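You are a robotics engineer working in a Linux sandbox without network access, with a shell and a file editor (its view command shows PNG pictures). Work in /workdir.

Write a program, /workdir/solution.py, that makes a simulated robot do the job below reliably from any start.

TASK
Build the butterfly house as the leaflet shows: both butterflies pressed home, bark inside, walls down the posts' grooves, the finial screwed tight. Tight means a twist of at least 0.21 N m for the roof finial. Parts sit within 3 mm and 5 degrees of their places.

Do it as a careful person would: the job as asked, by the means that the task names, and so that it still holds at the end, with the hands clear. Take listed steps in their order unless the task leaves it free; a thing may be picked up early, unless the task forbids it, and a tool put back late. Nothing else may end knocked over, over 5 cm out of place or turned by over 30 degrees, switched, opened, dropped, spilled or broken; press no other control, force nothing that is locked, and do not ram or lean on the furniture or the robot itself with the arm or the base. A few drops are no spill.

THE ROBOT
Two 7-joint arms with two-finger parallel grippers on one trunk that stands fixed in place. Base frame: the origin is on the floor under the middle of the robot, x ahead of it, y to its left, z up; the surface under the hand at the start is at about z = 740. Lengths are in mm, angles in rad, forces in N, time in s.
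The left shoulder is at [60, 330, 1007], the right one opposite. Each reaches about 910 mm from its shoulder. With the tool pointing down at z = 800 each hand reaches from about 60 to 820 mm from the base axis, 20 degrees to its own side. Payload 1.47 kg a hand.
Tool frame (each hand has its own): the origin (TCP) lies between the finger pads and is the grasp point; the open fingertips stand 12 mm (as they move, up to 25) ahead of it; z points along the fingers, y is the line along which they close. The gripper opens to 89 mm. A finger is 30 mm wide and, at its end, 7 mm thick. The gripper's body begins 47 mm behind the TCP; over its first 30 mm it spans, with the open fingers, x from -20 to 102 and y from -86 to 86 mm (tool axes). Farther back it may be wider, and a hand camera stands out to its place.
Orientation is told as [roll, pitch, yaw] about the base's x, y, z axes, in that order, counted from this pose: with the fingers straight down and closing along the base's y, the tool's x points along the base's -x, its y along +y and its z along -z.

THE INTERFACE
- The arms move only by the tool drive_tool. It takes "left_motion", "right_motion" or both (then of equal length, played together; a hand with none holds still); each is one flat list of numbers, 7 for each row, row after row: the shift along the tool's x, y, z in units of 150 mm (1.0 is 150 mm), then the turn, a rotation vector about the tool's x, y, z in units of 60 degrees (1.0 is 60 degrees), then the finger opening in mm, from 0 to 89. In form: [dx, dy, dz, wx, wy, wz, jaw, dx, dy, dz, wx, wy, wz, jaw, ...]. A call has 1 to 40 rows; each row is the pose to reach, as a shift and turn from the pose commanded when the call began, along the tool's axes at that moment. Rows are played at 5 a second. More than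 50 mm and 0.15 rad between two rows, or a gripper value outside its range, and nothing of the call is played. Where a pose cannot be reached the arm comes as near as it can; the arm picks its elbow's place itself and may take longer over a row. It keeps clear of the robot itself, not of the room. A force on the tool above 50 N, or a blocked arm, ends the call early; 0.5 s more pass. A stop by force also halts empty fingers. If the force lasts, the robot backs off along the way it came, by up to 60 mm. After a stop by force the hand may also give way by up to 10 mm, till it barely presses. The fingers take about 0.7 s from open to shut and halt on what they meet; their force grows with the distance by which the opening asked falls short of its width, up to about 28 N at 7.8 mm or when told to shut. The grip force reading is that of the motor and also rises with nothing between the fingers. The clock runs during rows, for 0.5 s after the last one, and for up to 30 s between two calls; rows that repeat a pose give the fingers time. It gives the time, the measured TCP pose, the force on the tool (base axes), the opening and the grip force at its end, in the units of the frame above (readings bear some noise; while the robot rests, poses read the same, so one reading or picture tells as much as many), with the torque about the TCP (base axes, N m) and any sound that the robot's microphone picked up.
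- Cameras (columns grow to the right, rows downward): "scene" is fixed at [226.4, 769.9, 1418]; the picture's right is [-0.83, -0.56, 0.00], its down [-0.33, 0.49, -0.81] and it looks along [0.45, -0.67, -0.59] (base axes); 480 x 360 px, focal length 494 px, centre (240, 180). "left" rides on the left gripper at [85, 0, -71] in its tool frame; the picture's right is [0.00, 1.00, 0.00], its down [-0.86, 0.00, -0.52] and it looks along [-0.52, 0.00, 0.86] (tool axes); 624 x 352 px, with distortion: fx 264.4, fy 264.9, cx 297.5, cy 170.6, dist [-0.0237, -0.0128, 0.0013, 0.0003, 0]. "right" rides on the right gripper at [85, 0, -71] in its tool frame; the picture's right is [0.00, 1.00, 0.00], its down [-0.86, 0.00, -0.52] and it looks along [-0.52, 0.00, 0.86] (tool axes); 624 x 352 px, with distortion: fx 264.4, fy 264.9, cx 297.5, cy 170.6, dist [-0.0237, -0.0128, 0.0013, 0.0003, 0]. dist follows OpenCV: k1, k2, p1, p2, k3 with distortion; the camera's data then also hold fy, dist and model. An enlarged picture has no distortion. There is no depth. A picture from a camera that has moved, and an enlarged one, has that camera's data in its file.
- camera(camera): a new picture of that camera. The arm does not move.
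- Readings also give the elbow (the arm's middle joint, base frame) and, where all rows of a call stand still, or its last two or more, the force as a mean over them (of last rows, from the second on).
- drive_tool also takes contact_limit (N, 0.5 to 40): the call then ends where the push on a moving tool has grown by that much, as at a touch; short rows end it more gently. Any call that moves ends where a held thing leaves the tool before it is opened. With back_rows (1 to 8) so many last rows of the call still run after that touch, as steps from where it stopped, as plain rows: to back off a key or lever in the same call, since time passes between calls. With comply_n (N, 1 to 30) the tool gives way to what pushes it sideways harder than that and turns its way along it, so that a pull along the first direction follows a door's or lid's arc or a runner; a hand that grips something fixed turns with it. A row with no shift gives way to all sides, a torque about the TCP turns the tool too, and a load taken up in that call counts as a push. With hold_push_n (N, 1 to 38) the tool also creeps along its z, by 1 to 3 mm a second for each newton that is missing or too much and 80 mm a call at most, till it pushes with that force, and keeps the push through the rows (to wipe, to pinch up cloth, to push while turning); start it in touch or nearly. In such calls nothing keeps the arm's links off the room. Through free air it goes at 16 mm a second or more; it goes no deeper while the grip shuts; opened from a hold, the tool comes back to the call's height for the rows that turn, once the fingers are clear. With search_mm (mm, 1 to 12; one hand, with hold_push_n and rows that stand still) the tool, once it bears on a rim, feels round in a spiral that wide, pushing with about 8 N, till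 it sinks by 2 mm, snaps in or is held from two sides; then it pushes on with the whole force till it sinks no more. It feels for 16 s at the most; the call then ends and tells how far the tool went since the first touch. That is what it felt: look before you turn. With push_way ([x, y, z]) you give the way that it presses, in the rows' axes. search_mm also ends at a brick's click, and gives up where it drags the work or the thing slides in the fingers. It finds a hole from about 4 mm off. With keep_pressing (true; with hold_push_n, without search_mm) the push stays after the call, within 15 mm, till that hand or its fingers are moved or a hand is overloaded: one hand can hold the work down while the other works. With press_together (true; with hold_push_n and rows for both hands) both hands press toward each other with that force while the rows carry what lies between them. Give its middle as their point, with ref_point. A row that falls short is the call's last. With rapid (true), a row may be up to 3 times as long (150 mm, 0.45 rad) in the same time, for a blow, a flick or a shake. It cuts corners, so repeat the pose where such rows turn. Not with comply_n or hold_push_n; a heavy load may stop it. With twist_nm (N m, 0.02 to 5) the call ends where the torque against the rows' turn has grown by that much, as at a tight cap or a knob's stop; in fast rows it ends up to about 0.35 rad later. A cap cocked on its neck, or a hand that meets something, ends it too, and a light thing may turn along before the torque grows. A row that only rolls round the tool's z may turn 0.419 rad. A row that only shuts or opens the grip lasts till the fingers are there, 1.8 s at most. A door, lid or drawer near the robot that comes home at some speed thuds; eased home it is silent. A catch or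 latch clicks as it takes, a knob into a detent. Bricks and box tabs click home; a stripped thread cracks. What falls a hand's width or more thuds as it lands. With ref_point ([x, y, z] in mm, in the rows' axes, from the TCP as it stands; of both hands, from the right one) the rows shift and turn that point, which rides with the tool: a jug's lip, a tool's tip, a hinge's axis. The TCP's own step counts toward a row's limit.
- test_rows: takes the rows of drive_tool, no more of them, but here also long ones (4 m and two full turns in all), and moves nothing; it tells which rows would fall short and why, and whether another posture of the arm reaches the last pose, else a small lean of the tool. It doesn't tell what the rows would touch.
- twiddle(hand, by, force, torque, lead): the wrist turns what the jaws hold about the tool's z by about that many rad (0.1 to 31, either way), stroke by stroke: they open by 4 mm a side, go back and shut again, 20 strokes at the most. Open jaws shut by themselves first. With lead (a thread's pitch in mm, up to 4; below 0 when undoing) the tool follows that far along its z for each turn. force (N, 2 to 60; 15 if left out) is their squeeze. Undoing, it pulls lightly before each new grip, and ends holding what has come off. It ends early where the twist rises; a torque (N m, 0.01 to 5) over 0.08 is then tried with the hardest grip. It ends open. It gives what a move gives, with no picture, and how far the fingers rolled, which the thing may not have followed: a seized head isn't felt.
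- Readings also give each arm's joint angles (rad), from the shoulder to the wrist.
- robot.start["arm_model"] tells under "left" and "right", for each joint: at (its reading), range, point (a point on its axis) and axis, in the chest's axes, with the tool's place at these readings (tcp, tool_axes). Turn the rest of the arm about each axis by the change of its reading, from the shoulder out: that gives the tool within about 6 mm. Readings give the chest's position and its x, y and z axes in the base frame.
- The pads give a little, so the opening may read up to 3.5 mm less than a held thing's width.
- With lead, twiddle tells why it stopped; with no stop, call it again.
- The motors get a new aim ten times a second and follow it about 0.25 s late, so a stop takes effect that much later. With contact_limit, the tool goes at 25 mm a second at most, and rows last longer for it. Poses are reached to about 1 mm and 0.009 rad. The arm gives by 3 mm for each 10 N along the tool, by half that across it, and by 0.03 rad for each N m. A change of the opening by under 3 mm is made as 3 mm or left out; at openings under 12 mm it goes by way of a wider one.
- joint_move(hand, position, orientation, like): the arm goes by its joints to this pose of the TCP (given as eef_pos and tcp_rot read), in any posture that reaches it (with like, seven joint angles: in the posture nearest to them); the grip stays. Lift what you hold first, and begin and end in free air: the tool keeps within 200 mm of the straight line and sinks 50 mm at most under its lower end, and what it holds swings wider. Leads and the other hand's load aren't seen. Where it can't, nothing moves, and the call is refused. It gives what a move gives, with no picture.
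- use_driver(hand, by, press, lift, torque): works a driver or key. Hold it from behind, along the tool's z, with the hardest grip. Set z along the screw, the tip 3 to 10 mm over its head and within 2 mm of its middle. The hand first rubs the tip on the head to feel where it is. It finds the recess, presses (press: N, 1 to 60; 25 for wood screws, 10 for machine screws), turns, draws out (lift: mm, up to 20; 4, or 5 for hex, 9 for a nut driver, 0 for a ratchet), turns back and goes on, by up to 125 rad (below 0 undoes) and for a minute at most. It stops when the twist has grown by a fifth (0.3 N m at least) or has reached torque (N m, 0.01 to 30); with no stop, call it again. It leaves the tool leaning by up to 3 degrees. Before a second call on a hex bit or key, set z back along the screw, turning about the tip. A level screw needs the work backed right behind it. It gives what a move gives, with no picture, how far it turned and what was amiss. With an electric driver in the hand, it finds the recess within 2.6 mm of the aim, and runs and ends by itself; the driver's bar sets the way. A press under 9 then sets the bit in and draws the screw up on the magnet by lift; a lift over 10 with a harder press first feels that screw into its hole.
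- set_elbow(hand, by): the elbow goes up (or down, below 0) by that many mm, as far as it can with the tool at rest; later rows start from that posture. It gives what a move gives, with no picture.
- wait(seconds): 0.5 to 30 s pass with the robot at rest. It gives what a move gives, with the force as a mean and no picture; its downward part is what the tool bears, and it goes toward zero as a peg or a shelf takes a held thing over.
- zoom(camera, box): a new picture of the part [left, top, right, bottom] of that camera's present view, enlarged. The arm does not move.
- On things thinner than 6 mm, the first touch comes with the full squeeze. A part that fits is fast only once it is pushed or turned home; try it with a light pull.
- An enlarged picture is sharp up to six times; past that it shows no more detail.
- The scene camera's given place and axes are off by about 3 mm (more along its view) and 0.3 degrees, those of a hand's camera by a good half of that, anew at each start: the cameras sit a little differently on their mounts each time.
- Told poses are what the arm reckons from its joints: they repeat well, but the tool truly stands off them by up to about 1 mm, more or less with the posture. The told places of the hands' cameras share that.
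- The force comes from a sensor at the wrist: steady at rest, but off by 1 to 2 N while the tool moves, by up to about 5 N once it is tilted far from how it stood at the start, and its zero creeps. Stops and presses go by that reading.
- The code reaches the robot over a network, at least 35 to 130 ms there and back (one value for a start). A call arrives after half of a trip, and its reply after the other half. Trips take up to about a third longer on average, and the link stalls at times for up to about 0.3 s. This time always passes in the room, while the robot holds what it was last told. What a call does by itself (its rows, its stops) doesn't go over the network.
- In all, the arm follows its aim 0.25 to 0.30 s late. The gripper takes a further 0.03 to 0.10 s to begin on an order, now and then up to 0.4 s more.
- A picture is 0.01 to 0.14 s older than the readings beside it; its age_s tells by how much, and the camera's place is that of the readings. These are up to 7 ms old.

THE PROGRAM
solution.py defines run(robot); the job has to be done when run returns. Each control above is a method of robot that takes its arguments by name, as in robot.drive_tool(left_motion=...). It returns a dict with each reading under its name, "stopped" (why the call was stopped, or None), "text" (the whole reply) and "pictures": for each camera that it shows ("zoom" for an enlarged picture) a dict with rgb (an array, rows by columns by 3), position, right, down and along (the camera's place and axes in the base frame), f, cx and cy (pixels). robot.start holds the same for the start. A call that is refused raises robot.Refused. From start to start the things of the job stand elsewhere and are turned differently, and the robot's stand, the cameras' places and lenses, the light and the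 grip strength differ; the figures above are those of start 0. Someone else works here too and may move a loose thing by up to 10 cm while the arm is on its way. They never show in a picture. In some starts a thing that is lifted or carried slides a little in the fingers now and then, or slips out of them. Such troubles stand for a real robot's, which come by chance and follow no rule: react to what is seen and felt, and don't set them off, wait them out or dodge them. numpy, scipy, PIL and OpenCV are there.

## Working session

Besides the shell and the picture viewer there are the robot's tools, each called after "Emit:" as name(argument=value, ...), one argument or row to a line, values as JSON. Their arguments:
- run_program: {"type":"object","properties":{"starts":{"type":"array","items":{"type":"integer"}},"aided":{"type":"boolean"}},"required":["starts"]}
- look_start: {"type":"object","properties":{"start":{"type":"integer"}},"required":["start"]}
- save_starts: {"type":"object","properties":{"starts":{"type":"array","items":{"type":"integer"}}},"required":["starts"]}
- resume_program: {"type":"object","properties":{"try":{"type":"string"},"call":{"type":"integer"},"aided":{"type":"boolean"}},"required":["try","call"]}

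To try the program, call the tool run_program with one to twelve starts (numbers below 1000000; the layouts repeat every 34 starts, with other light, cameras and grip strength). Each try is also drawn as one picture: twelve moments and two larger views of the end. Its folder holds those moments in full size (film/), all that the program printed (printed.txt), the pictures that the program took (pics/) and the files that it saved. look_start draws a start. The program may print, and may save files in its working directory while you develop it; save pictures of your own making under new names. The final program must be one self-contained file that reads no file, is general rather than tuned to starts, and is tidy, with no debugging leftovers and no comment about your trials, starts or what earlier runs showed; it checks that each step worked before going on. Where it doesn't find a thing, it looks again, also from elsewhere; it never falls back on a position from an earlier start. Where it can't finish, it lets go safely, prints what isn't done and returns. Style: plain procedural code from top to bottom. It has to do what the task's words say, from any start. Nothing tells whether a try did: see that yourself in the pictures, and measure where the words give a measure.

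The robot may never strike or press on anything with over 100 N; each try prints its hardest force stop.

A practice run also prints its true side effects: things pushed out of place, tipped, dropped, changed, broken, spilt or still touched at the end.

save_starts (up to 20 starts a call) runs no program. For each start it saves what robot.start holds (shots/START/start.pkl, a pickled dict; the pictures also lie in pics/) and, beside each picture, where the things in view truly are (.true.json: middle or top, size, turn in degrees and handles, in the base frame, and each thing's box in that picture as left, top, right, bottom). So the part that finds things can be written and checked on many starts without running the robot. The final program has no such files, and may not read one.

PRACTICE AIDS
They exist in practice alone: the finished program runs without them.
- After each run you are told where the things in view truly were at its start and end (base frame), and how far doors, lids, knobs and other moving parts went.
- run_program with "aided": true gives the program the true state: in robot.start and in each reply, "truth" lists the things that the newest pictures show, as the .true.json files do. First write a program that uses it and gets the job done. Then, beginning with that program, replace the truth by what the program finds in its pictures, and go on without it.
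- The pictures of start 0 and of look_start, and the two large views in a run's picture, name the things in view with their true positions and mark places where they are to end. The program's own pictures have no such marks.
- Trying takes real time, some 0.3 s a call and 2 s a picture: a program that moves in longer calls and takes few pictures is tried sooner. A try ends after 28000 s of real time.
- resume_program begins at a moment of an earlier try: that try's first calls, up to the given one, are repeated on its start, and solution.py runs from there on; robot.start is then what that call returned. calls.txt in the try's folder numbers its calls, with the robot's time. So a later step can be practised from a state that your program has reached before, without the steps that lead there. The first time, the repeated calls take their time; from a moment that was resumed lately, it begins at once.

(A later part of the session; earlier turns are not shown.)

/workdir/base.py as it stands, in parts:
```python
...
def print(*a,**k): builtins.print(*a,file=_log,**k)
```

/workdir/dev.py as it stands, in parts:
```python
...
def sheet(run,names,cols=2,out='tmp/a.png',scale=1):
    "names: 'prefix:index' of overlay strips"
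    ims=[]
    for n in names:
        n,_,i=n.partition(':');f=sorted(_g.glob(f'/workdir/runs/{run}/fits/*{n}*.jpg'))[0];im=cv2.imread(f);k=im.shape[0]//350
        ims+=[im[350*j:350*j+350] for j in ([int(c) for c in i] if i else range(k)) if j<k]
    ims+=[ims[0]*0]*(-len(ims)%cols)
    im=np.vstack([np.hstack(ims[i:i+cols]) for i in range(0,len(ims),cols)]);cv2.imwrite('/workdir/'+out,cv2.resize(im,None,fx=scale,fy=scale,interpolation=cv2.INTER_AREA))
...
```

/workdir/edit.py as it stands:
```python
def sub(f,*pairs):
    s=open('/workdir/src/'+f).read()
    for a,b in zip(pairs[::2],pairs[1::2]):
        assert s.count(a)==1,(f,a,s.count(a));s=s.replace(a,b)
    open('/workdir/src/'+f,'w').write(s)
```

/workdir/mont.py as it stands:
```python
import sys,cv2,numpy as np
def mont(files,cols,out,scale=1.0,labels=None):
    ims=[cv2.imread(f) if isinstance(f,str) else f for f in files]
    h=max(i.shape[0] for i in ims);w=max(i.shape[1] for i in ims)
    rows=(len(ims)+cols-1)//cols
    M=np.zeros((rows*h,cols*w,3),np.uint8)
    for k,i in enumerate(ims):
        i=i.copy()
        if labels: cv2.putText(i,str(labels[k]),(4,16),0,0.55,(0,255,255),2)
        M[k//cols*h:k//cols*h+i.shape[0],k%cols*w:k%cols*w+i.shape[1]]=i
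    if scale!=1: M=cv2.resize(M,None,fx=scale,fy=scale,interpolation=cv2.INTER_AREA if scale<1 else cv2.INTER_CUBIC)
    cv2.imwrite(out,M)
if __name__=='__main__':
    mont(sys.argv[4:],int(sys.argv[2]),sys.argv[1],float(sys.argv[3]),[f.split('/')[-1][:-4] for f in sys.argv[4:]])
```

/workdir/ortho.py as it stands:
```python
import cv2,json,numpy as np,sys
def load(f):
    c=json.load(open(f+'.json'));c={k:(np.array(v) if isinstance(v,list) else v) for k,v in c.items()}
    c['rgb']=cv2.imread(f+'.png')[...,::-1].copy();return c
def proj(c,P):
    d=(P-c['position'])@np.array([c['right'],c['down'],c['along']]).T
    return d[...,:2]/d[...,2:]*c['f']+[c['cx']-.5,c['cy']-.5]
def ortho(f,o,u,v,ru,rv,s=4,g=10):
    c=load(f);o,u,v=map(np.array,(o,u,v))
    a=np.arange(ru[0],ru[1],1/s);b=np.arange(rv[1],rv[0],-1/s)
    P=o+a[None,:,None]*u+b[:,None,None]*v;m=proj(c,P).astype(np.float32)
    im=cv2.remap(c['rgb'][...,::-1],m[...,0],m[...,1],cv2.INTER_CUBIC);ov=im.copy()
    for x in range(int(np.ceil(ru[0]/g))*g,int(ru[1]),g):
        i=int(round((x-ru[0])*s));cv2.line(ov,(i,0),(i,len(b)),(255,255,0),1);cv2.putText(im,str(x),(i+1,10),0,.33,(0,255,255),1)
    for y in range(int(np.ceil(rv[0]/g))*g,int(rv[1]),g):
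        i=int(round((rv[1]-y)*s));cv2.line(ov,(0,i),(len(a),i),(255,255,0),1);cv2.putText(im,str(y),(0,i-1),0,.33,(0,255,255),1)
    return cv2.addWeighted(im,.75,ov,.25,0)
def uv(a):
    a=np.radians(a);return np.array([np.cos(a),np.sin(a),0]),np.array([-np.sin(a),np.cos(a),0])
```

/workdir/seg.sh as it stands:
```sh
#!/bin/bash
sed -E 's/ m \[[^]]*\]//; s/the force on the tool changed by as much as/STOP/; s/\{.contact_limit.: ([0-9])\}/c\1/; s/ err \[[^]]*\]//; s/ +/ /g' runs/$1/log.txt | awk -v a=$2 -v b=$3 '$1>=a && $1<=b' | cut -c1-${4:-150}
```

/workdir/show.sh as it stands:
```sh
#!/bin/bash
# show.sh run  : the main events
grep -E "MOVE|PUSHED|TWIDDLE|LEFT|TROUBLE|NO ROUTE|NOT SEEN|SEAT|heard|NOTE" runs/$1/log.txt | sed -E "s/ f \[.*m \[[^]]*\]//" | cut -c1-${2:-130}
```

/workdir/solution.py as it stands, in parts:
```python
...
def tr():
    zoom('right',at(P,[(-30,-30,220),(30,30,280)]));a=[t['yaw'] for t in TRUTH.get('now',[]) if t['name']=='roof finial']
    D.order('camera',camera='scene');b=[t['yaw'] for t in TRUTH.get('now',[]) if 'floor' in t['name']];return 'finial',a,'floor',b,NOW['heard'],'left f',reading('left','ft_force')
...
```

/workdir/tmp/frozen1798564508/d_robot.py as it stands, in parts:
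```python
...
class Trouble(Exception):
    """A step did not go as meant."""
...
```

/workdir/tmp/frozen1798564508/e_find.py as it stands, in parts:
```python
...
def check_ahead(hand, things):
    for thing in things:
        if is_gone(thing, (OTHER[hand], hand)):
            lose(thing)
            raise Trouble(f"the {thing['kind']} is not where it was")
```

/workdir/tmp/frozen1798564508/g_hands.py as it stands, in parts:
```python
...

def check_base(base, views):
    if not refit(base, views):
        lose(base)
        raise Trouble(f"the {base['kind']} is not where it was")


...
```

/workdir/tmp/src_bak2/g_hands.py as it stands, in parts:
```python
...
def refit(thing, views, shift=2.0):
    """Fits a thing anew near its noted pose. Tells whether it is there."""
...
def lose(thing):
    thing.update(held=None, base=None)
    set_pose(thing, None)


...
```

```bash
cd /workdir && python -c "
from dev import *
sheet('019_start2',['0958_refit_floor','0927_let_go_backwall'],2,scale=0.8)"; ./seg.sh 019_start2 1400 1435 170; ./seg.sh 019_start2 1655 1675 170
```

```text
1400.5 #1118 joint r at [ 609.9 -504.1 1029. ] gap 88.7 f [0.1, -0.6, 0.7] 
1402.5 #1119 joint r at [ 420.2 -490.4 1130.5] gap 88.7 f [0.0, -0.3, 0.2] 
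1402.5 travelled, posture off 0.01
1403.4 #1120 drive l at [ 420.1 490.5 1130. ] gap 88.7 f [-0.2, -0.7, -0.5] 
1406.0 #1121 joint l at [ 625.1 482. 1051.8] gap 88.7 f [-0.5, -0.9, -0.4] 
1408.6 #1122 joint l at [760.6 145.2 945.9] gap 88.7 f [-0.2, -0.8, -0.4] 
1411.3 #1123 drive {'contact_limit': 10} l at [752.5 97.3 929.5] gap 88.7 f [-0.5, -0.7, -0.6] 
1411.3 travelled, posture off 0.02
1412.4 #1124 wait {'seconds': 0.5} l at [752.5 97.3 929.8] gap 88.7 f [-0.5, -0.7, -0.5] 
1412.4 FIT refit wall rack m0.88 len4210 moved 0.4 mm 0.4 deg [769.3 146.8 740.1 -92.4 -0.4 -0.3] 
1412.4 FIT refit front wall m0.80 len2870 moved 0.9 mm 1.3 deg [815.6 93.3 746.9 -91.2 -0.1 -0.6] vs truth [-0.6 -0.6 0.4]
1414.0 #1128 drive l at [752.5 95.1 929.5] gap 88.7 f [-0.5, -0.9, -0.3] 
1415.1 #1129 wait {'seconds': 0.5} l at [752.5 95. 929.8] gap 88.7 f [-0.6, -0.9, -0.4] 
1418.2 #1130 drive c5 l at [798.6 93.2 892. ] gap 88.7 f [-0.7, -0.8, -0.7] 
1419.8 #1131 drive l at [798.7 93.6 892. ] gap 80.4 f [-0.6, -0.8, -0.5] 
1421.2 #1132 drive l at [799. 93.6 936.5] gap 80.4 f [-0.7, -0.9, -0.8] 
1421.2 took
1422.5 #1133 wait {'seconds': 0.5} l at [799.1 93.6 936.6] gap 80.4 f [-0.5, -0.8, -0.7] 
1422.5 FIT is_gone floor m0.93 len3901 moved 2.3 mm 0.1 deg [560.1 -76.7 740.9 89.7 0.1 0.1] vs truth [0.2 1.3 0.9]
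1425.0 #1135 drive l at [ 701.7 -20. 1035.2] gap 80.4 f [0.0, -1.3, -1.4] 
1426.2 #1136 wait {'seconds': 0.5} l at [ 702.1 -19.8 1035.3] gap 80.4 f [-0.6, -1.1, -1.0] 
1426.2 FIT is_gone floor m0.89 len3898 moved 2.5 mm 0.1 deg [560.1 -76.4 740.7 89.7 0. 0.1] vs truth [0.3 1.5 0.7]
1428.7 #1138 drive l at [ 586.2 -79. 1112.1] gap 80.4 f [-0.5, -0.7, -0.6] 
1430.2 #1139 drive {'contact_limit': 10} l at [ 586.4 -78.6 1090. ] gap 80.4 f [-0.5, -0.8, -0.7] 
1431.5 #1140 joint l at [ 586.4 -78.8 1089.3] gap 80.4 f [-0.5, -0.8, -0.9] 
1431.5 travelled, posture off 0.03
1432.7 #1141 wait {'seconds': 0.5} l at [ 586.6 -78.7 1089. ] gap 80.4 f [-0.6, -0.8, -0.9] 
1432.7 FIT refit floor m0.00 len0 moved 0.0 mm 0.0 deg [560.2 -78.7 740. 89.6 0. 0. ] vs truth [ 0.2 -1. 0. ]
1432.7 FIT refit floor m0.00 len0 moved 0.0 mm 0.0 deg [560.2 -78.7 740. 89.6 0. 0. ] vs truth [ 0.2 -1. 0. ]
1432.7 NOTE lost floor
1432.7 TROUBLE the floor is not where it was
1657.1 #1329 drive {'contact_limit': 10} r at [ 736.3 -300.8 920.5] gap 80.4 f [0.7, -0.8, 0.3] 
1659.2 #1330 drive r at [ 795.7 -269.4 942.5] gap 80.4 f [0.6, -0.4, 0.1] 
1661.2 #1331 drive r at [ 838. -187. 977.2] gap 80.4 f [0.5, -1.1, -0.4] 
1663.3 #1332 drive r at [ 844.5 -58.4 1005.5] gap 80.4 f [0.7, -1.0, 0.3] 
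1665.5 #1333 drive r at [ 804. 94.8 1009.8] gap 80.4 f [0.8, -0.2, 0.1] 
1666.5 #1334 drive r at [804.8 95.1 967.4] gap 80.4 f [1.0, -0.6, -0.2] 
1668.9 #1335 drive {'contact_limit': 10} r at [804.1 94.4 924.5] gap 80.4 f [0.7, -0.2, 0.1] 
1668.9 travelled, posture off 0.17
1670.0 #1336 wait {'seconds': 0.5} r at [804. 94.6 924.9] gap 80.4 f [0.6, 0.0, 0.1] 
1670.0 FIT refit wall rack m0.00 len0 moved 0.0 mm 0.0 deg [769.3 146.8 740. -92.4 0. 0. ] 
1670.0 FIT refit wall rack m0.00 len0 moved 0.0 mm 0.0 deg [769.3 146.8 740. -92.4 0. 0. ] 
1670.0 NOTE lost wall rack
1670.0 TROUBLE the wall rack is not where it was
1673.2 #1340 joint l at [ 574.7 231.1 1149.7] gap 88.7 f [-0.2, -1.1, -0.5] 
1673.2 travelled, posture off 0.01
1674.4 #1341 wait {'seconds': 0.5} l at [ 574.7 231. 1149.6] gap 88.7 f [-0.3, -1.1, -0.6] 
1674.4 FIT is_gone side wall m0.93 len471 moved 5.7 mm 1.9 deg [ 560.3 -119.2 759.6 0.5 0. 1.7] vs truth [ 1.3 1.6 -0.9]
1674.4 FIT is_gone post rack m0.81 len1142 moved 0.8 mm 0.2 deg [549.5 181.5 739.2 84.8 0. -0.1] 
1674.4 FIT is_gone post m0.93 len1861 moved 2.1 mm 0.3 deg [ 605.2 -123.7 748.9 89.6 0.3 -0.2] vs truth [ 0. -0.3 0.4]
1674.4 FIT is_gone cup m0.89 len507 moved 2.3 mm 1.7 deg [658.6 -78.9 747.5 26.8 -0.1 0.2] vs truth [ 0.6 0. -0.5]
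1674.4 NOTE found wall rack [770. 147. 740. 88. 0. 0.] None vs truth 0.0 mm 0.0 deg
```

View /workdir/tmp/a.png

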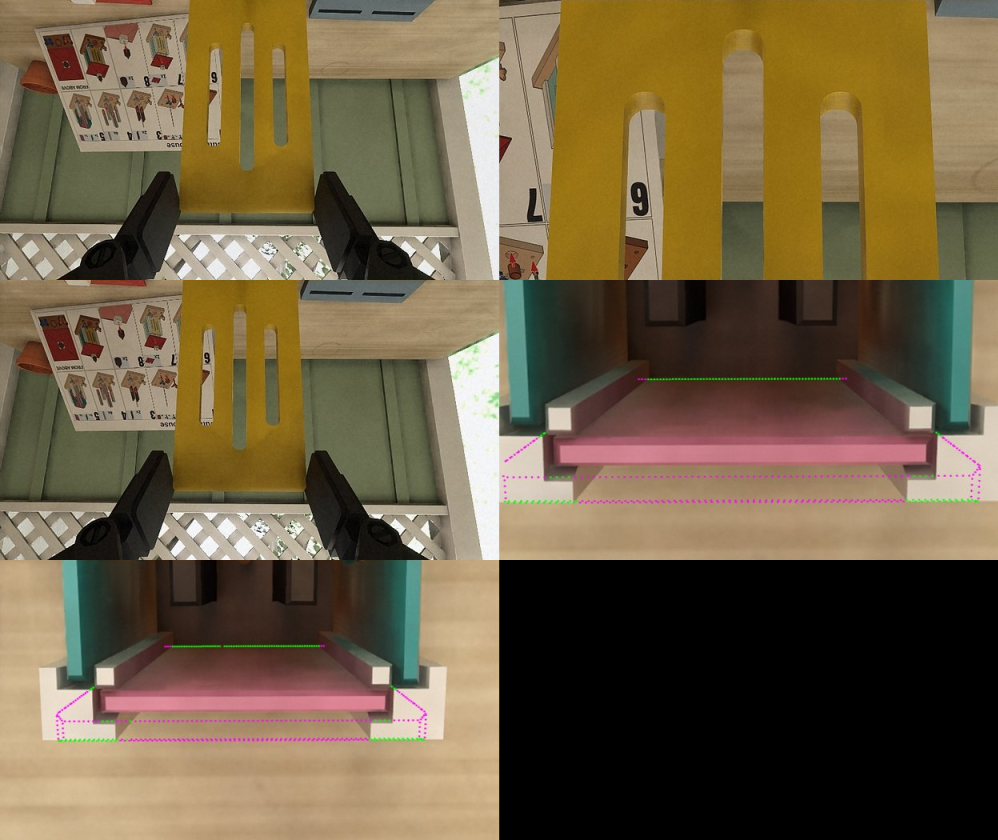

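```bash
cd /workdir && python - <<'E'
from edit import sub
sub('g_hands.py','''def check_base(base, views):
    if not refit(base, views):
        lose(base)
        raise Trouble(f"the {base['kind']} is not where it was")
''','''def check_base(base, views):
    """Notes anew the pose of what a part goes into; where these views do not show it, the other hand looks."""
    if not refit(base, views):
        check_ahead(views[0]["hand"], [base])
''')
E
./show.sh 019_start5 150 | awk '$1<1500' | grep -v -E "SEAT|LEFT True|NOTE found" | head -70
```

```text
  10.6 NOTE rehearse [686.  62. -90.] 1.0 []
  10.6 NOTE rehearse [550. 100. -90.] 1.0 ['floor']
  10.6 NOTE rehearse [530. 115.  90.] 0.0 ['floor']
  10.6 MOVE floor left 20 6 [686.  62. 739. -90.   0.   0.]
 116.6 MOVE cup right 20 30 [ 643. -102.  739.   99.   -0.   -1.]
 150.1 TROUBLE the arm stopped on its way
 150.1 NOTE lost cup
 150.1 TROUBLE the cup slipped out of the fingers
 162.1 MOVE cup left 70 30 [ 753.  103.  755. -129.    1.   90.]
 226.0 MOVE cup left 45 30 [520. 437. 754.  -0.  -5. -90.]
 260.3 MOVE cup left 0 30 [520. 450. 740. 152.  -0.  -0.]
 319.5 MOVE orange butterfly right 60 47.5 [ 700. -370.  748.  -84.    0.   80.]
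 379.5 MOVE orange butterfly right 20 33.5 [ 559. -240.  748. -180.    0.   -0.]
 460.3 #355 drive  l at [647.   81.2 831.7] gap 0.0  {'heard': 'snap'}
 463.6 PUSHED orange butterfly 3.1 snap
 463.6 MOVE blue butterfly right 40 47.5 [ 755. -279.  746. -132.    0.   79.]
 519.6 MOVE blue butterfly left 20 33.5 [ 560. -239.  748.  -45.    0.    0.]
 615.0 #478 drive  l at [629.7 182.2 831.3] gap 0.0  {'heard': 'snap'}
 619.1 PUSHED blue butterfly 2.4 snap
 619.1 MOVE bark right 35 40 [560. -64. 749.   0.  -0.   1.]
 668.3 MOVE bark left 35 40 [ 559. -115.  747.    0.   -0.   -0.]
 740.4 MOVE post left 0 20 [582. 278. 749. 160.   0.  -0.]
 754.4 NOTE not taken
 754.4 MOVE post left 0 20 [631. 419. 749.  70.   0.  -0.]
 811.4 MOVE post left 0 20 [614. 373. 749.  70.  -0.   0.]
 883.6 MOVE post left 45 20 [598. 326. 748. 160.  -0.  -0.]
 947.1 MOVE post left 0 20 [583. 281. 747. 157.   0.   8.]
 992.5 MOVE side wall left 0 80 [745. 328. 746. -58.  -0.   1.]
1053.9 MOVE side wall left 40 80 [884. 294. 746. -58.   1.   1.]
1110.5 MOVE back wall left 20 80 [830. 379. 746. -58.  -0.   1.]
1169.1 MOVE front wall left 50 80 [804. 243. 747. -58.  -0.   2.]
1202.5 NOTE lost floor
1202.5 TROUBLE the floor is not where it was
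1213.5 NOTE lost floor
1213.5 TROUBLE the floor is not where it was
1223.5 NOTE lost floor
1223.5 TROUBLE the floor is not where it was
1233.4 NOTE lost floor
1233.4 TROUBLE the floor is not where it was
1236.7 NOTE put down front wall
1252.9 NOTE lost front wall
1261.8 MOVE roof right 20 32 [750. -99. 740.  90.   0.  -0.]
1323.0 MOVE finial left 45 28.6 [ 653. -265.  755.  -98.    1.   92.]
1409.0 MOVE finial left 0 28.6 [470. 325. 740. 148.  -0.   1.]
```

```bash
cd /workdir && ./seg.sh 019_start5 135 163 170 | grep -v is_gone; echo; ./seg.sh 019_start5 740 756 170| grep -v is_gone; echo;  ./seg.sh 019_start5 1233 1263 170| grep -v is_gone
```

```text
 135.8 #93 drive {'contact_limit': 10} r at [ 660. -124.6 839.2] gap 44.1 f [0.2, -0.2, -0.6] 
 135.8 travelled, posture off 0.07
 136.9 #94 wait {'seconds': 0.5} r at [ 659.9 -124.9 839.1] gap 44.1 f [0.2, -0.4, -0.9] 
 136.9 FIT refit cup m0.90 len1257 moved 2.0 mm 1.0 deg [ 641.6 -102.3 738.8 97.5 -0.1 0.1] vs truth [-1.4 0.7 -1.2]
 137.9 #96 drive r at [ 659. -124.5 839.2] gap 44.1 f [0.5, -0.1, -0.9] 
 138.9 #97 wait {'seconds': 0.5} r at [ 659. -124.7 839.1] gap 44.1 f [0.5, -0.1, -0.9] 
 141.9 #98 drive c5 r at [ 646.2 -108.9 782.7] gap 44.1 f [0.3, 0.1, -0.6] 
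 143.1 #99 drive r at [ 646.7 -108.6 782.8] gap 28.8 f [0.6, -0.1, -0.5] 
 144.5 #100 drive r at [ 646.6 -108.6 827.6] gap 28.8 f [0.0, -0.5, -1.0] 
 144.5 took
 145.7 #101 drive r at [ 646.8 -108.9 873.8] gap 28.8 f [0.7, -0.3, -1.6] 
 146.8 #102 wait {'seconds': 0.5} r at [ 646.4 -108.6 873.3] gap 28.8 f [0.1, 0.1, -0.9] 
 148.7 #105 drive {'contact_limit': 10} r at [649.7 -81.9 868.9] gap 0.0 f [0.1, 0.2, -1.0] the held thing left the tool; the commanded 
 150.1 #106 drive r at [ 646.4 -108. 873.9] gap 0.0 f [0.5, 0.1, -0.6] 
 150.1 TROUBLE the arm stopped on its way
 150.1 NOTE lost cup
 150.1 TROUBLE the cup slipped out of the fingers
 151.5 #107 drive l at [ 419.7 490.5 1129.6] gap 88.8 f [-0.7, 0.1, -0.2] 
 152.8 #108 drive r at [ 646.3 -108.7 873.9] gap 88.8 f [0.3, 0.1, -0.8] 
 153.7 #109 drive r at [ 650.9 -107.7 894. ] gap 88.8 f [0.2, 0.1, -1.3] 
 155.1 #110 joint r at [ 647. -108.8 1038.6] gap 88.8 f [0.4, 0.2, -0.6] 
 155.1 travelled, posture off 0.01
 157.1 #111 joint r at [ 631.2 -149.3 1112.5] gap 88.8 f [-0.3, 0.2, -0.1] 
 159.1 #112 joint r at [ 574.7 -230. 1149.4] gap 88.8 f [0.5, 0.5, -0.1] 
 159.1 travelled, posture off 0.05
 161.0 #113 joint l at [ 574.7 229.6 1150.1] gap 88.8 f [-0.2, -0.3, 0.5] 
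 161.0 travelled, posture off 0.01
 162.1 #114 wait {'seconds': 0.5} l at [ 574.5 230.2 1150.2] gap 88.8 f [-0.1, -0.5, 0.4] 
 162.1 NOTE found cup [ 753. 103. 755. -129. 1. 90.] None vs truth 1.6 mm 0.8 deg
 162.1 MOVE cup left 70 30 [ 753. 103. 755. -129. 1. 90.]

 740.4 #583 wait {'seconds': 0.5} l at [520.9 168.4 907.4] gap 54.0 f [0.0, 0.8, 0.4] 
 740.4 FIT refit floor m0.87 len8173 moved 1.0 mm 0.2 deg [531.1 113.7 739.1 100.2 -0.1 0.1] vs truth [-0.1 0.3 -1. ]
 740.4 FIT refit bark m0.76 len1878 moved 0.6 mm 0.8 deg [ 527.7 132.6 747.4 -169.9 -0.1 0.8] vs truth [-1.3 2.5 -1.1]
 740.4 FIT refit bark m0.76 len1875 moved 0.7 mm 0.8 deg [ 527.7 132.7 747.4 -169.9 -0.1 0.8] vs truth [-1.3 2.5 -1.1]
 740.4 SEAT [19.2 0. 8.3 89.9 0. 0.9]
 740.4 MOVE post left 0 20 [582. 278. 749. 160. 0. -0.]
 744.2 #587 drive l at [520.9 168.5 907.4] gap 33.9 f [0.0, 0.8, 0.4] 
 745.5 #588 wait {'seconds': 0.5} l at [520.9 168.5 907.4] gap 33.9 f [-0.1, 0.9, 0.4] 
 747.3 #590 drive l at [526.6 242.1 971.2] gap 33.9 f [-0.6, 0.6, -0.3] 
 748.3 #591 joint l at [ 516.4 291.6 1008.1] gap 33.9 f [0.1, 0.0, 0.0] 
 750.8 #592 joint l at [541.6 288.9 974.9] gap 33.9 f [-0.1, 0.4, 0.0] 
 753.4 #593 joint l at [581.6 278.1 956.1] gap 33.9 f [-0.1, 0.0, 0.4] 
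 753.4 travelled, posture off 0.06
 754.4 #594 wait {'seconds': 0.5} l at [581.5 278.3 956.2] gap 33.9 f [-0.1, -0.1, 0.4] 
 754.4 FIT refit post rack m0.52 len4237 moved 1.2 mm 0.4 deg [606. 348.1 739.6 70.4 0.4 -0.2] 
 754.4 FIT refit post rack m0.50 len4286 moved 3.4 mm 0.6 deg [607.5 352.2 740. 70.5 0.5 -0.3] 
 754.4 FIT refit post m0.34 len2179 moved 2.1 mm 1.2 deg [581.3 279.4 749.7 160.6 -1. -0.6] vs truth [ -3.6 -11.8 0.2]
 754.4 FIT refit post m0.73 len2586 moved 3.7 mm 9.1 deg [582.6 280.2 747.9 157.5 0.4 8.6] vs truth [ 0.7 1.5 -2.5]
 754.4 NOTE not taken
 754.4 MOVE post left 0 20 [631. 419. 749. 70. 0. -0.]

1233.4 #1007 wait {'seconds': 0.5} l at [ 557.9 117.8 1090.5] gap 80.4 f [1.0, -0.1, 0.9] 
1233.4 FIT refit floor m0.00 len0 moved 0.0 mm 0.0 deg [531.4 112.8 740. 100.4 0. 0. ] vs truth [-0.1 -0.2 0. ]
1233.4 FIT refit floor m0.00 len0 moved 0.0 mm 0.0 deg [531.4 112.8 740. 100.4 0. 0. ] vs truth [-0.1 -0.2 0. ]
1233.4 NOTE lost floor
1233.4 TROUBLE the floor is not where it was
1235.6 #1011 joint r at [ 575.1 -229.7 1150.1] gap 88.8 f [0.3, -1.0, 0.2] 
1235.6 travelled, posture off 0.01
1236.7 #1012 wait {'seconds': 0.5} r at [ 575. -229.9 1150.2] gap 88.8 f [0.7, -0.5, 0.5] 
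1236.7 NOTE found floor [531. 113. 741. 100. -0. 0.] None vs truth 0.6 mm 0.4 deg
1236.7 NOTE put down front wall
1244.2 #1020 drive c4 l at [ 558.6 117.7 1030.3] gap 80.4 f [0.3, 0.3, 0.4] 
1248.8 #1021 drive c4 l at [558. 117.5 971. ] gap 80.4 f [0.5, 0.2, 0.8] 
1251.5 #1022 drive c4 l at [558.6 117.2 946. ] gap 0.9 f [-2.4, 1.7, 2.8] the held thing left the tool; the commanded 
1252.9 #1023 drive l at [558.6 117.3 946.3] gap 88.8 f [0.3, 0.2, 0.9] 
1252.9 NOTE lost front wall
1254.8 #1024 drive l at [514. 109.3 984.7] gap 88.8 f [0.5, 0.4, 0.8] 
1255.6 #1025 drive l at [ 516.7 110.3 1003.5] gap 88.8 f [1.1, 0.1, 1.3] 
1256.7 #1026 joint l at [ 514. 109. 1060.4] gap 88.8 f [0.5, 0.5, 1.3] 
1256.7 travelled, posture off 0.01
1258.7 #1027 joint l at [ 555.8 174.7 1119.5] gap 88.8 f [0.2, 0.0, 0.7] 
1260.7 #1028 joint l at [ 574.7 230.5 1150.4] gap 88.8 f [0.2, 0.0, 0.7] 
1260.7 travelled, posture off 0.03
1261.8 #1029 wait {'seconds': 0.5} l at [ 574.6 230.4 1150.4] gap 88.8 f [0.1, -0.1, 0.6] 
1261.8 NOTE found front wall [577. 122. 759. 100. -0. -0.] floor vs truth 1.4 mm 0.3 deg
1261.8 MOVE roof right 20 32 [750. -99. 740. 90. 0. -0.]
```

```bash
cd /workdir && for s in 2 3 4 5 8 9 11; do echo == $s; grep -E "FIT (refit|is_gone) bark " runs/019_start$s/log.txt | awk '{$2="";print}' | sed -E 's/err \[[^]]*\]//; s/ +/ /g' | awk '{k=$1} k!=p{print} {p=k}' | grep -v "refit bark rack\|is_gone bark rack" | cut -c1-150 | tail -7; done; ls runs/019_start4
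```

```text
== 2
548.0 refit bark m0.78 len1818 moved 1.2 mm 0.7 deg [559.8 -95.9 749.1 -0.3 0.1 0.7] vs truth [-0.1 -0.7 0.6]
681.5 refit bark m0.81 len2836 moved 1.0 mm 0.6 deg [561.2 -59.8 747.1 179.9 0.1 0.6] vs truth [ 1.1 -0.2 -1.4]
== 3
540.0 refit bark m0.68 len1836 moved 0.9 mm 1.1 deg [527.1 107.2 748.6 -5.9 0.1 -1.1] vs truth [0.4 1.3 0.1]
669.0 refit bark m0.83 len2879 moved 1.1 mm 0.2 deg [531.6 144.6 747.1 174.1 -0. 0.1] vs truth [ 0.6 0.7 -0.4]
== 4
758.5 refit bark m0.82 len1836 moved 0.3 mm 0.2 deg [531. 21.2 747.9 0.2 -0. 0.1] vs truth [-1. 1. -0.6]
823.8 refit bark m0.83 len1872 moved 0.3 mm 1.3 deg [ 531.1 57.1 747.9 -179.7 -0.1 1.3] vs truth [-0.8 1.4 -0.7]
== 5
668.3 refit bark m0.77 len1845 moved 1.2 mm 1.2 deg [534.7 95.2 746.9 10.3 -0.1 1.2] vs truth [-0.2 -1.1 -1.6]
740.4 refit bark m0.76 len1878 moved 0.6 mm 0.8 deg [ 527.7 132.6 747.4 -169.9 -0.1 0.8] vs truth [-1.3 2.5 -1.1]
== 8
878.0 is_gone bark m0.82 len799 moved 3.8 mm 0.8 deg [ 473.8 -190.8 747.2 -175.3 0.1 -0.1] vs truth [-0.4 -0.9 -0.3]
897.5 is_gone bark m0.82 len795 moved 3.9 mm 0.7 deg [ 473.7 -190.7 747.3 -175.3 0.1 -0.1] vs truth [-0.4 -0.9 -0.2]
== 9
714.1 refit bark m0.70 len1839 moved 1.0 mm 1.5 deg [ 550.2 43. 748.3 -179.3 0.4 1.4] vs truth [ 0.8 0.5 -0.2]
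787.2 refit bark m0.82 len1854 moved 1.2 mm 0.6 deg [547.8 8.5 747.8 1. 0.3 0.4] vs truth [-1.8 1.1 -0.7]
== 11
682.9 refit bark m0.80 len1827 moved 1.1 mm 0.7 deg [530.6 37.8 748.7 0. 0.1 -0.7] vs truth [0.7 3.5 0.2]
879.0 refit bark m0.81 len1863 moved 0.8 mm 0.8 deg [ 529.5 72.6 748.3 -180. 0. -0.7] vs truth [-0.5 -1.2 -0.2]
calls.txt
film
film.png
fits
log.txt
pics
printed.txt
solution.py
```

```bash
cd /workdir && for s in 9 3 4 11; do echo == $s; ./show.sh 019_start$s 150 | grep -E "TROUBLE|LEFT False|not taken|no way|put down" | head -8; done
```

```text
== 9
 337.1 LEFT False [ 0.3  2.8 11.1] floor drop 0
 338.3 TROUBLE the orange butterfly would not go in
 582.5 LEFT False [-0.7  2.1 11. ] floor drop 0
 583.7 TROUBLE the blue butterfly would not go in
1200.6 NOTE no way left [710. 304. 928.  -1.  -2. 180.] [ 550.  -21. 1081.   90.    1. -180.]
1200.6 TROUBLE there is no free way
1223.5 NOTE no way left [710. 303. 928.  -1.  -2. 180.] [ 550.  -21. 1081.   90.    1. -180.]
1223.5 TROUBLE there is no free way
== 3
 139.7 TROUBLE the orange butterfly is not where it was
1341.5 TROUBLE the finial has to be brought to its place anew
1427.6 TROUBLE the finial has to be brought to its place anew
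1824.3 TROUBLE the finial is not tight
1939.9 TROUBLE the finial is not tight
2053.5 TROUBLE the finial is not tight
2169.5 TROUBLE the finial is not tight
2295.1 TROUBLE the finial is not tight
== 4
 353.1 NOTE not taken
 368.5 NOTE put down blue butterfly
 484.4 TROUBLE the arm stopped on its way
 484.4 TROUBLE the blue butterfly slipped out of the fingers
1438.9 TROUBLE the finial has to be brought to its place anew
1499.4 TROUBLE the finial has to be brought to its place anew
1848.6 TROUBLE the finial is not tight
2002.1 TROUBLE the finial is not tight
== 11
 175.8 TROUBLE the floor does not sit in the fingers as it should
 180.1 NOTE put down floor
 290.6 TROUBLE the fingers did not get hold of the cup
 773.4 TROUBLE the bark has to be brought to its place anew
1728.5 TROUBLE the finial is not tight
1833.4 TROUBLE the finial is not tight
1936.4 TROUBLE the finial is not tight
2039.9 TROUBLE the finial is not tight
```

```bash
cd /workdir && ./seg.sh 019_start9 262 362 175 | grep -v -E "is_gone|wait" | cut -c1-170 | head -75
```

```text
 266.2 #194 drive r at [ 622.8 -330.2 873.4] gap 34.1 f [-0.5, 1.3, 0.2] 
 270.0 #197 drive r at [ 560.8 -141.5 915.1] gap 33.5 f [-0.3, 0.8, -0.3] 
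 273.6 #200 drive r at [455.4 -15.7 944.1] gap 33.5 f [-0.2, 0.9, -0.7] 
 280.3 #203 drive {'contact_limit': 10} r at [441.9 72.8 867.1] gap 33.5 f [-0.1, 1.0, -0.2] 
 281.3 #204 drive {'contact_limit': 10} r at [441.8 75.7 859. ] gap 33.5 f [0.0, 0.8, -0.4] 
 281.3 travelled, posture off 0.10
 282.4 FIT refit floor m0.96 len3209 moved 1.9 mm 0.0 deg [549.4 26.2 739.9 -90.3 -0. 0. ] vs truth [ 0.4 -0.5 -0.1]
 282.4 FIT side_view floor m0.89 len1685 moved 2.7 mm 0.2 deg [551.8 25.7 738.6 -90.2 0. 0.1] vs truth [ 2.5 -1.2 -1.5]
 282.4 FIT refit_held orange butterfly m0.76 len2367 moved 1.3 mm 0.9 deg [439.2 80.2 794.4 -90.6 0.1 -1.2] vs truth [0.8 0.1 0.9]
 282.4 FIT refit_held orange butterfly m0.76 len2367 moved 1.3 mm 0.9 deg [439.2 80.2 794.4 -90.6 0.1 -1.2] vs truth [0.8 0.1 0.9]
 282.4 FIT refit_held orange butterfly m0.76 len2367 moved 8.5 mm 0.9 deg [439.2 80.2 794.4 -90.6 0.1 -1.2] vs truth [0.8 0.1 0.9]
 282.4 FIT refit_held orange butterfly m0.62 len2233 moved 15.4 mm 2.1 deg [439.3 76.6 792.1 -90.7 -2.6 -0.8] vs truth [ 0.8 -2.1 -1.4]
 285.4 #209 drive c6 r at [443.2 74.5 834.8] gap 33.5 f [-0.1, 0.7, -0.1] 
 286.5 FIT refit floor m0.93 len3015 moved 0.2 mm 0.1 deg [549.5 26.2 739.8 -90.4 -0.1 0.1] vs truth [ 0.4 -0.3 -0.2]
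 286.5 FIT side_view floor m0.87 len1433 moved 3.5 mm 0.3 deg [552. 25. 737.7 -90.1 0.1 0.1] vs truth [ 2.7 -2.1 -2.4]
 286.5 FIT refit_held orange butterfly m0.74 len2479 moved 0.4 mm 0.3 deg [442. 79.2 769.9 -90.5 0. 0. ] vs truth [1. 0.2 0.4]
 286.5 FIT refit_held orange butterfly m0.74 len2479 moved 0.4 mm 0.3 deg [442. 79.2 769.9 -90.5 0. 0.1] vs truth [0.9 0.2 0.4]
 286.5 FIT refit_held orange butterfly m0.74 len2473 moved 8.7 mm 0.3 deg [442. 79.2 769.9 -90.5 0. 0.1] vs truth [1. 0.2 0.4]
 286.5 FIT refit_held orange butterfly m0.74 len2473 moved 17.7 mm 0.3 deg [442. 79.2 769.9 -90.5 0.1 0.1] vs truth [1. 0.2 0.4]
 288.9 #214 drive c6 r at [442.8 74.1 828. ] gap 33.5 f [-0.4, 1.2, 0.0] 
 291.8 #216 drive c3 r at [443.3 74. 824.6] gap 33.5 f [-0.2, 1.2, -0.4] STOP 
 293.4 #217 drive {'hold_push_n': 6} r at [443.5 74.2 824.6] gap 33.5 f [-2.2, -1.0, 5.1] 
 294.2 #218 drive r at [443. 73.6 824.8] gap 33.5 f [0.0, 1.5, -0.3] 
 295.1 #219 drive c6 r at [442.7 73.2 827.9] gap 33.5 f [-0.2, 0.8, -0.5] 
 298.2 #221 drive c3 r at [442.9 74.2 824.3] gap 33.5 f [0.0, 1.3, 0.0] STOP 
 299.8 #222 drive {'hold_push_n': 6} r at [442.8 73.7 824.2] gap 33.5 f [-1.3, 0.9, 4.6] 
 300.6 #223 drive r at [443.1 73.4 824.8] gap 33.5 f [0.0, 0.8, -0.4] 
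 301.4 #224 drive c6 r at [442.9 75.2 828.4] gap 33.5 f [-0.2, 0.7, -0.6] 
 304.3 #226 drive c3 r at [443.5 75.6 825.5] gap 33.5 f [0.0, 0.9, -0.3] STOP 
 305.9 #227 drive {'hold_push_n': 6} r at [443.6 75.8 825.4] gap 33.5 f [-1.4, -0.1, 6.1] 
 306.8 #228 drive r at [444. 76.2 825.4] gap 33.5 f [-0.1, 1.0, 1.5] 
 307.6 #229 drive c6 r at [443.1 73.7 827.2] gap 33.5 f [-0.3, 0.7, -0.6] 
 309.6 #231 drive c6 r at [444.5 73.8 828.5] gap 33.5 f [-0.1, 1.0, -0.5] 
 312.4 #233 drive c3 r at [444.9 73.7 825.3] gap 33.5 f [-0.2, 0.8, 0.3] STOP 
 314.0 #234 drive {'hold_push_n': 6} r at [445. 73.9 825.3] gap 33.5 f [-2.2, -1.2, 6.7] 
 314.8 #235 drive r at [444.4 74. 825.3] gap 33.5 f [0.5, 1.4, 1.4] 
 315.7 #236 drive c6 r at [440.7 74.8 827.1] gap 33.5 f [-0.1, 0.9, -0.5] 
 317.6 #238 drive c6 r at [442. 74.3 828.1] gap 33.5 f [-0.1, 0.6, -0.5] 
 319.5 #240 drive c6 r at [442.5 75. 829.1] gap 33.5 f [-0.2, 0.7, -0.6] 
 322.4 #242 drive c3 r at [442. 75.5 824.5] gap 33.5 f [-0.3, 0.7, -0.2] STOP 
 324.0 #243 drive {'hold_push_n': 6} r at [442.2 75.6 824.4] gap 33.5 f [-2.4, -1.5, 6.8] 
 324.9 #244 drive r at [441.7 74.7 824.6] gap 33.5 f [0.3, 0.0, 0.2] 
 325.7 #245 drive c6 r at [443. 71.9 827.5] gap 33.5 f [-0.2, 0.8, -0.5] 
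 328.5 #247 drive c3 r at [442.9 71.6 825.3] gap 33.5 f [-0.3, 0.9, 0.0] STOP 
 330.1 #248 drive {'hold_push_n': 6} r at [443.1 71.8 825.3] gap 33.5 f [-2.3, -1.2, 6.8] 
 330.9 #249 drive r at [443.1 71.8 825.3] gap 33.5 f [-0.5, 0.4, 2.0] 
 332.0 #250 drive c6 r at [442.7 77.1 827.3] gap 33.5 f [-0.1, 0.8, -0.5] 
 334.6 #252 drive c3 r at [443.4 77.1 825.3] gap 33.5 f [-0.2, 0.4, -0.2] STOP 
 336.3 #253 drive {'hold_push_n': 6} r at [443.3 77.4 825.3] gap 33.5 f [-2.3, -1.3, 6.7] 
 337.1 #254 drive r at [443. 77. 825.3] gap 33.5 f [0.0, 1.5, 1.8] 
 337.1 LEFT False [ 0.3 2.8 11.1] floor drop 0
 338.3 #255 drive r at [442.2 74. 859.3] gap 33.5 f [-0.1, 0.7, -0.5] 
 338.3 TROUBLE the orange butterfly would not go in
 339.7 #256 drive l at [ 420.5 490.3 1129.8] gap 88.9 f [1.1, -0.1, 0.2] 
 341.5 #257 joint l at [ 575. 229.6 1149.7] gap 88.9 f [-0.1, 1.2, -1.2] 
 341.5 travelled, posture off 0.01
 350.1 #288 joint l at [ 420.9 489.7 1129.8] gap 88.9 f [0.8, 0.0, -0.2] 
 350.1 travelled, posture off 0.02
 351.0 #289 drive r at [443.2 74.9 860.3] gap 33.5 f [-0.3, 0.9, -0.3] 
 351.0 travelled, posture off 0.10
 352.1 FIT refit floor m0.91 len3213 moved 0.3 mm 0.1 deg [549.7 26.2 739.8 -90.2 -0.1 0. ] vs truth [ 0.6 0.5 -0.2]
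 352.1 FIT side_view floor m0.86 len1615 moved 2.7 mm 0.4 deg [552.3 26.5 739.3 -90. 0.1 0.2] vs truth [ 2.9 0.2 -0.8]
 352.1 FIT refit_held orange butterfly m0.78 len2385 moved 0.2 mm 0.2 deg [442.1 79.4 795.1 -90.2 -0.2 0.2] vs truth [1. 0.5 0.6]
 352.1 FIT refit_held orange butterfly m0.78 len2385 moved 0.2 mm 0.2 deg [442.1 79.4 795.1 -90.2 -0.2 0.2] vs truth [1. 0.5 0.6]
 352.1 FIT refit_held orange butterfly m0.78 len2385 moved 9.0 mm 0.2 deg [442.1 79.4 795.1 -90.2 -0.2 0.2] vs truth [1. 0.5 0.6]
 352.1 FIT refit_held orange butterfly m0.78 len2385 moved 18.0 mm 0.2 deg [442.1 79.4 795.1 -90.2 -0.2 0.2] vs truth [1. 0.5 0.6]
 355.1 #294 drive c6 r at [443. 74.2 834.6] gap 33.5 f [-0.2, 0.9, -0.5] 
 356.2 FIT refit floor m0.89 len2981 moved 0.2 mm 0.1 deg [549.8 26.3 739.9 -90.3 -0.1 0. ] vs truth [ 0.7 0.6 -0.2]
 356.2 FIT side_view floor m0.88 len1283 moved 2.5 mm 0.3 deg [552.2 26.7 739.8 -90. 0. 0.2] vs truth [ 2.8 0.6 -0.3]
 356.2 FIT refit_held orange butterfly m0.76 len2458 moved 0.4 mm 0.0 deg [442.5 79.4 770.2 -90.2 0.5 0.1] vs truth [0.5 0.1 0.7]
 356.2 FIT refit_held orange butterfly m0.76 len2455 moved 0.4 mm 0.0 deg [442.5 79.4 770.2 -90.2 0.5 0.1] vs truth [0.5 0.1 0.7]
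 356.2 FIT refit_held orange butterfly m0.76 len2458 moved 9.1 mm 0.0 deg [442.5 79.4 770.2 -90.2 0.5 0.1] vs truth [0.5 0.1 0.7]
 356.2 FIT refit_held orange butterfly m0.52 len2213 moved 21.0 mm 13.8 deg [442.9 64.1 766.1 -90.6 -13.2 0.1] vs truth [ 0.9 -8.2 -4.1]
 358.6 #299 drive c6 r at [443.1 73.5 828.3] gap 33.5 f [-0.1, 0.8, -0.2] 
 360.6 #301 drive c6 r at [443.1 75.1 827.6] gap 33.5 f [0.0, 0.8, -0.5] 
```

```bash
cd /workdir && cat > tmp/t28.py <<'E'
import numpy as np
norm=lambda v:np.linalg.norm(v,axis=-1)
R=np.random.default_rng(1)
grid=np.mgrid[-4:4.1:0.25,-4:4.1:0.25].reshape(2,-1).T
def nxt(tries,sg,ex,w,hs):
    d=(norm(grid)/sg)**2
    if tries:
        t=np.array(tries);off=norm(grid[:,None]-t[:,:2]);rims=t[:,2]+(2.4-off).clip(0)
        d=d+rims.var(1)*len(t)/hs**2+w*np.exp(-(off/ex)**2).sum(1)
    return grid[d.argmin()]
pat=[(0,0),(1.2,0),(-1.2,0),(.5,1.2),(-.5,-1.2),(2.4,0),(-2.4,0)]
def trial(f,sig,cap):
    c=R.normal(size=2)*sig;tr=[]
    for k in range(7):
        p=f(tr,k)+R.normal(size=2)*.4;o=norm(p-c)
        if o<.8: return k+1
        tr.append((*p,-max(0,cap-o)+R.normal()*.15))
    return 99
for sig,cap in((.8,2.4),(1.4,2.4),(1.4,1.5),(2,2.4)):
  for name,f in [('fixed',lambda t,k:np.array(pat[k]))]+[(str(a),lambda t,k,a=a:nxt(t,*a)) for a in((1.5,1,8,.3),(1.5,.8,8,.3),(2,.8,6,.25),(2,.8,4,.4))]:
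    r=np.array([trial(f,sig,cap) for _ in range(1500)]);print(sig,cap,name,'fail %.3f mean %.2f'%((r==99).mean(),r[r<99].mean()))
E
OMP_NUM_THREADS=1 python tmp/t28.py; ./seg.sh 019_start3 1325 1345 175 | grep -v -E "is_gone|wait"; ./seg.sh 019_start4 1425 1440 175 | grep -v -E "is_gone|wait"
```

```text
0.8 2.4 fixed fail 0.299 mean 2.41
0.8 2.4 (1.5, 1, 8, 0.3) fail 0.009 mean 2.94
0.8 2.4 (1.5, 0.8, 8, 0.3) fail 0.003 mean 2.82
0.8 2.4 (2, 0.8, 6, 0.25) fail 0.005 mean 2.82
0.8 2.4 (2, 0.8, 4, 0.4) fail 0.006 mean 2.71
1.4 2.4 fixed fail 0.538 mean 3.24
1.4 2.4 (1.5, 1, 8, 0.3) fail 0.055 mean 3.79
1.4 2.4 (1.5, 0.8, 8, 0.3) fail 0.066 mean 3.69
1.4 2.4 (2, 0.8, 6, 0.25) fail 0.068 mean 3.63
1.4 2.4 (2, 0.8, 4, 0.4) fail 0.071 mean 3.64
1.4 1.5 fixed fail 0.518 mean 3.12
1.4 1.5 (1.5, 1, 8, 0.3) fail 0.479 mean 3.13
1.4 1.5 (1.5, 0.8, 8, 0.3) fail 0.427 mean 3.20
1.4 1.5 (2, 0.8, 6, 0.25) fail 0.451 mean 3.26
1.4 1.5 (2, 0.8, 4, 0.4) fail 0.403 mean 3.33
2 2.4 fixed fail 0.685 mean 3.33
2 2.4 (1.5, 1, 8, 0.3) fail 0.238 mean 4.20
2 2.4 (1.5, 0.8, 8, 0.3) fail 0.255 mean 4.08
2 2.4 (2, 0.8, 6, 0.25) fail 0.225 mean 4.11
2 2.4 (2, 0.8, 4, 0.4) fail 0.254 mean 4.14
1325.8 #1066 drive r at [ 584.5 -296.2 842.6] gap 28.4 f [-0.6, -0.5, 0.3] 
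1330.9 #1069 drive {'contact_limit': 10} r at [ 595. -221.9 818.5] gap 28.4 f [-0.3, -0.5, 0.4] 
1334.4 #1072 drive r at [ 619.9 -135.3 825.8] gap 28.4 f [0.0, -0.4, 0.0] 
1337.6 #1075 drive r at [645.3 -93. 852. ] gap 28.4 f [-0.2, -0.2, 0.1] 
1340.4 #1076 drive {'contact_limit': 10} r at [645.1 -65.8 806.7] gap 28.4 f [-0.1, -0.2, 0.3] 
1340.4 travelled, posture off 0.02
1341.5 FIT refit_held finial m0.71 len597 moved 2.0 mm 3.1 deg [644.9 -51.2 773.7 0. 0.1 -3.3] vs truth [-0.1 0.9 0.7]
1341.5 FIT refit_held finial m0.72 len588 moved 2.1 mm 3.4 deg [644.9 -51.5 773.7 0. 0.1 -3.6] vs truth [-0.1 0.8 0.7]
1341.5 FIT refit_held finial m0.72 len588 moved 7.4 mm 3.4 deg [644.9 -51.5 773.7 0. 0.1 -3.6] vs truth [-0.1 0.8 0.7]
1341.5 FIT refit_held finial m0.72 len600 moved 16.3 mm 3.4 deg [644.9 -51.4 773.7 -0. 0.1 -3.6] vs truth [-0.1 0.9 0.7]
1341.5 TROUBLE the finial has to be brought to its place anew
1344.8 #1079 joint l at [ 574.7 230.9 1150. ] gap 88.8 f [1.1, -0.5, -0.9] 
1344.8 travelled, posture off 0.02
1427.3 #1229 drive r at [ 584.2 -418.6 813.1] gap 28.4 f [1.1, -0.5, 0.5] 
1430.5 #1232 drive r at [ 594.5 -373.2 810. ] gap 28.4 f [1.1, -0.2, 0.3] 
1433.7 #1235 drive r at [ 600.7 -327.7 808. ] gap 28.4 f [1.5, -0.4, 0.2] 
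1435.6 #1236 drive {'contact_limit': 10} r at [ 602.5 -295.4 806.7] gap 28.4 f [1.3, -0.5, -0.1] 
1436.6 #1237 drive r at [ 602.6 -288.5 806.4] gap 28.4 f [1.2, -0.4, 0.5] 
1437.8 #1238 joint r at [ 603.1 -288.8 806.3] gap 28.4 f [1.3, -0.2, 0.1] 
1437.8 travelled, posture off 0.01
1438.9 FIT refit_held finial m0.77 len582 moved 1.1 mm 1.6 deg [ 594.8 -275.8 775.7 30.1 -0. -1.3] vs truth [-0.4 -0.4 -0.3]
1438.9 FIT refit_held finial m0.77 len582 moved 1.1 mm 1.9 deg [ 594.9 -275.8 775.7 30.2 -0.1 -1.6] vs truth [-0.4 -0.3 -0.3]
1438.9 FIT refit_held finial m0.77 len585 moved 9.9 mm 1.8 deg [ 594.8 -275.8 775.7 30.1 -0. -1.5] vs truth [-0.5 -0.3 -0.3]
1438.9 FIT refit_held finial m0.35 len774 moved 1.0 mm 0.5 deg [ 595.4 -275.8 756.1 30.4 -0.4 0.2] vs truth [ 0.4 -0.9 -19.9]
1438.9 TROUBLE the finial has to be brought to its place anew
```

```bash
cd /workdir && ./show.sh 019_start3 150 | awk '$1>1270 && $1<1600'; ./show.sh 019_start4 150 | awk '$1>1380 && $1<1640';  ./show.sh 019_start4 150 | awk '$1>330 && $1<620'
```

```text
1296.3 LEFT True [-0.1  0.3  0.5] None drop 0
1300.0 SEAT [ 555.1 -389.4  754.8  -44.9   -0.   -89.7]
1300.0 MOVE finial right 45 28.6 [ 555. -389.  755.  -45.   -0.  -90.]
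1341.5 TROUBLE the finial has to be brought to its place anew
1390.7 LEFT True [-0.  -0.  -0.3] None drop 0
1394.4 SEAT [ 556.  -389.3  754.4  -44.8   -0.1  -91.2]
1394.4 MOVE finial right 45 28.6 [ 556. -389.  754.  -45.   -0.  -91.]
1427.6 TROUBLE the finial has to be brought to its place anew
1472.0 LEFT True [ 0.1 -0.3 -0. ] None drop 0
1476.0 SEAT [ 554.  -390.4  755.   -44.9    0.7  -92.8]
1476.0 MOVE finial right 45 28.6 [ 554. -390.  755.  -45.    1.  -93.]
1516.1 LEFT True [-0.  -0.   1.3] None drop 0
1519.8 SEAT [645.1 -49.7 741.   -3.   -0.2  -1. ]
1519.8 MOVE finial left 0 28.6 [645. -50. 741.  -3.  -0.  -1.]
1586.1 LEFT True [-0.5 -0.   4.8] floor drop 0
1404.1 LEFT True [-0.3 -0.5 -0.4] None drop 0
1407.6 SEAT [ 570.  -430.7  755.4  179.9    0.8  -92.9]
1407.6 MOVE finial right 45 28.6 [ 570. -431.  755.  180.    1.  -93.]
1438.9 TROUBLE the finial has to be brought to its place anew
1470.0 LEFT True [ 0.5 -0.2 -1.1] None drop 0
1473.4 SEAT [ 570.2 -429.4  754.4  179.7   -0.3  -91.4]
1473.4 MOVE finial right 45 28.6 [ 570. -429.  754.  180.   -0.  -91.]
1499.4 TROUBLE the finial has to be brought to its place anew
1531.9 LEFT True [ 0.4 -0.2 -1.2] None drop 0
1535.4 SEAT [ 570.2 -429.2  754.1  179.8   -0.5  -89.7]
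1535.4 MOVE finial right 45 28.6 [ 570. -429.  754.  180.   -0.  -90.]
1577.2 LEFT True [-0.3  0.4  0.2] None drop 0
1580.8 SEAT [ 594.9 -274.7  740.8   30.2   -0.    -0.1]
1580.8 MOVE finial right 0 28.6 [ 595. -275.  741.   30.   -0.   -0.]
1623.7 LEFT True [-0.5 -0.   5.4] floor drop 0
 336.4 #274 drive  r at [639.5 -11.5 831.8] gap 0.0  {'heard': 'snap'}
 339.6 PUSHED orange butterfly 2.5 snap
 339.6 MOVE blue butterfly right 80 47.5 [ 473. -348.  774.  168.   -0. -106.]
 353.1 NOTE not taken
 353.1 MOVE blue butterfly right 100 13.4 [ 470. -350.  771.  168.   -0. -105.]
 368.5 NOTE put down blue butterfly
 376.4 NOTE lost blue butterfly
 399.5 NOTE found blue butterfly [ 475. -431.  746.  -13.   -0.   80.] None vs truth 2.7 mm 0.6 deg
 399.5 MOVE blue butterfly right 20 47.5 [ 475. -431.  746.  -13.   -0.   80.]
 454.0 LEFT True [ 0.6 -0.1  0.4] bark rack drop 0
 457.5 SEAT [ 86.    1.   10.3 -45.4  -0.    0. ]
 457.5 MOVE blue butterfly right 20 33.5 [ 472. -342.  750. -137.    0.    0.]
 484.4 TROUBLE the arm stopped on its way
 484.4 NOTE lost blue butterfly
 484.4 TROUBLE the blue butterfly slipped out of the fingers
 492.6 NOTE found blue butterfly [ 580. -107.  747.  145.    0.   80.] None vs truth 2.1 mm 0.4 deg
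 492.6 MOVE blue butterfly right 90 14 [ 580. -107.  747.  145.    0.   80.]
 547.6 LEFT True [ 0.6 -0.2 -0.8] None drop 0
 551.1 SEAT [ 741.1 -379.8  745.4  -45.     0.    79.5]
 551.1 MOVE blue butterfly right 20 47.5 [ 741. -380.  745.  -45.    0.   80.]
 606.1 LEFT True [-0.2  0.   0.2] bark rack drop 0
 609.5 SEAT [ 85.6   0.3   9.9 -45.1  -0.1  -0.3]
 609.5 MOVE blue butterfly right 20 33.5 [ 471. -342.  750. -137.    0.    0.]
```

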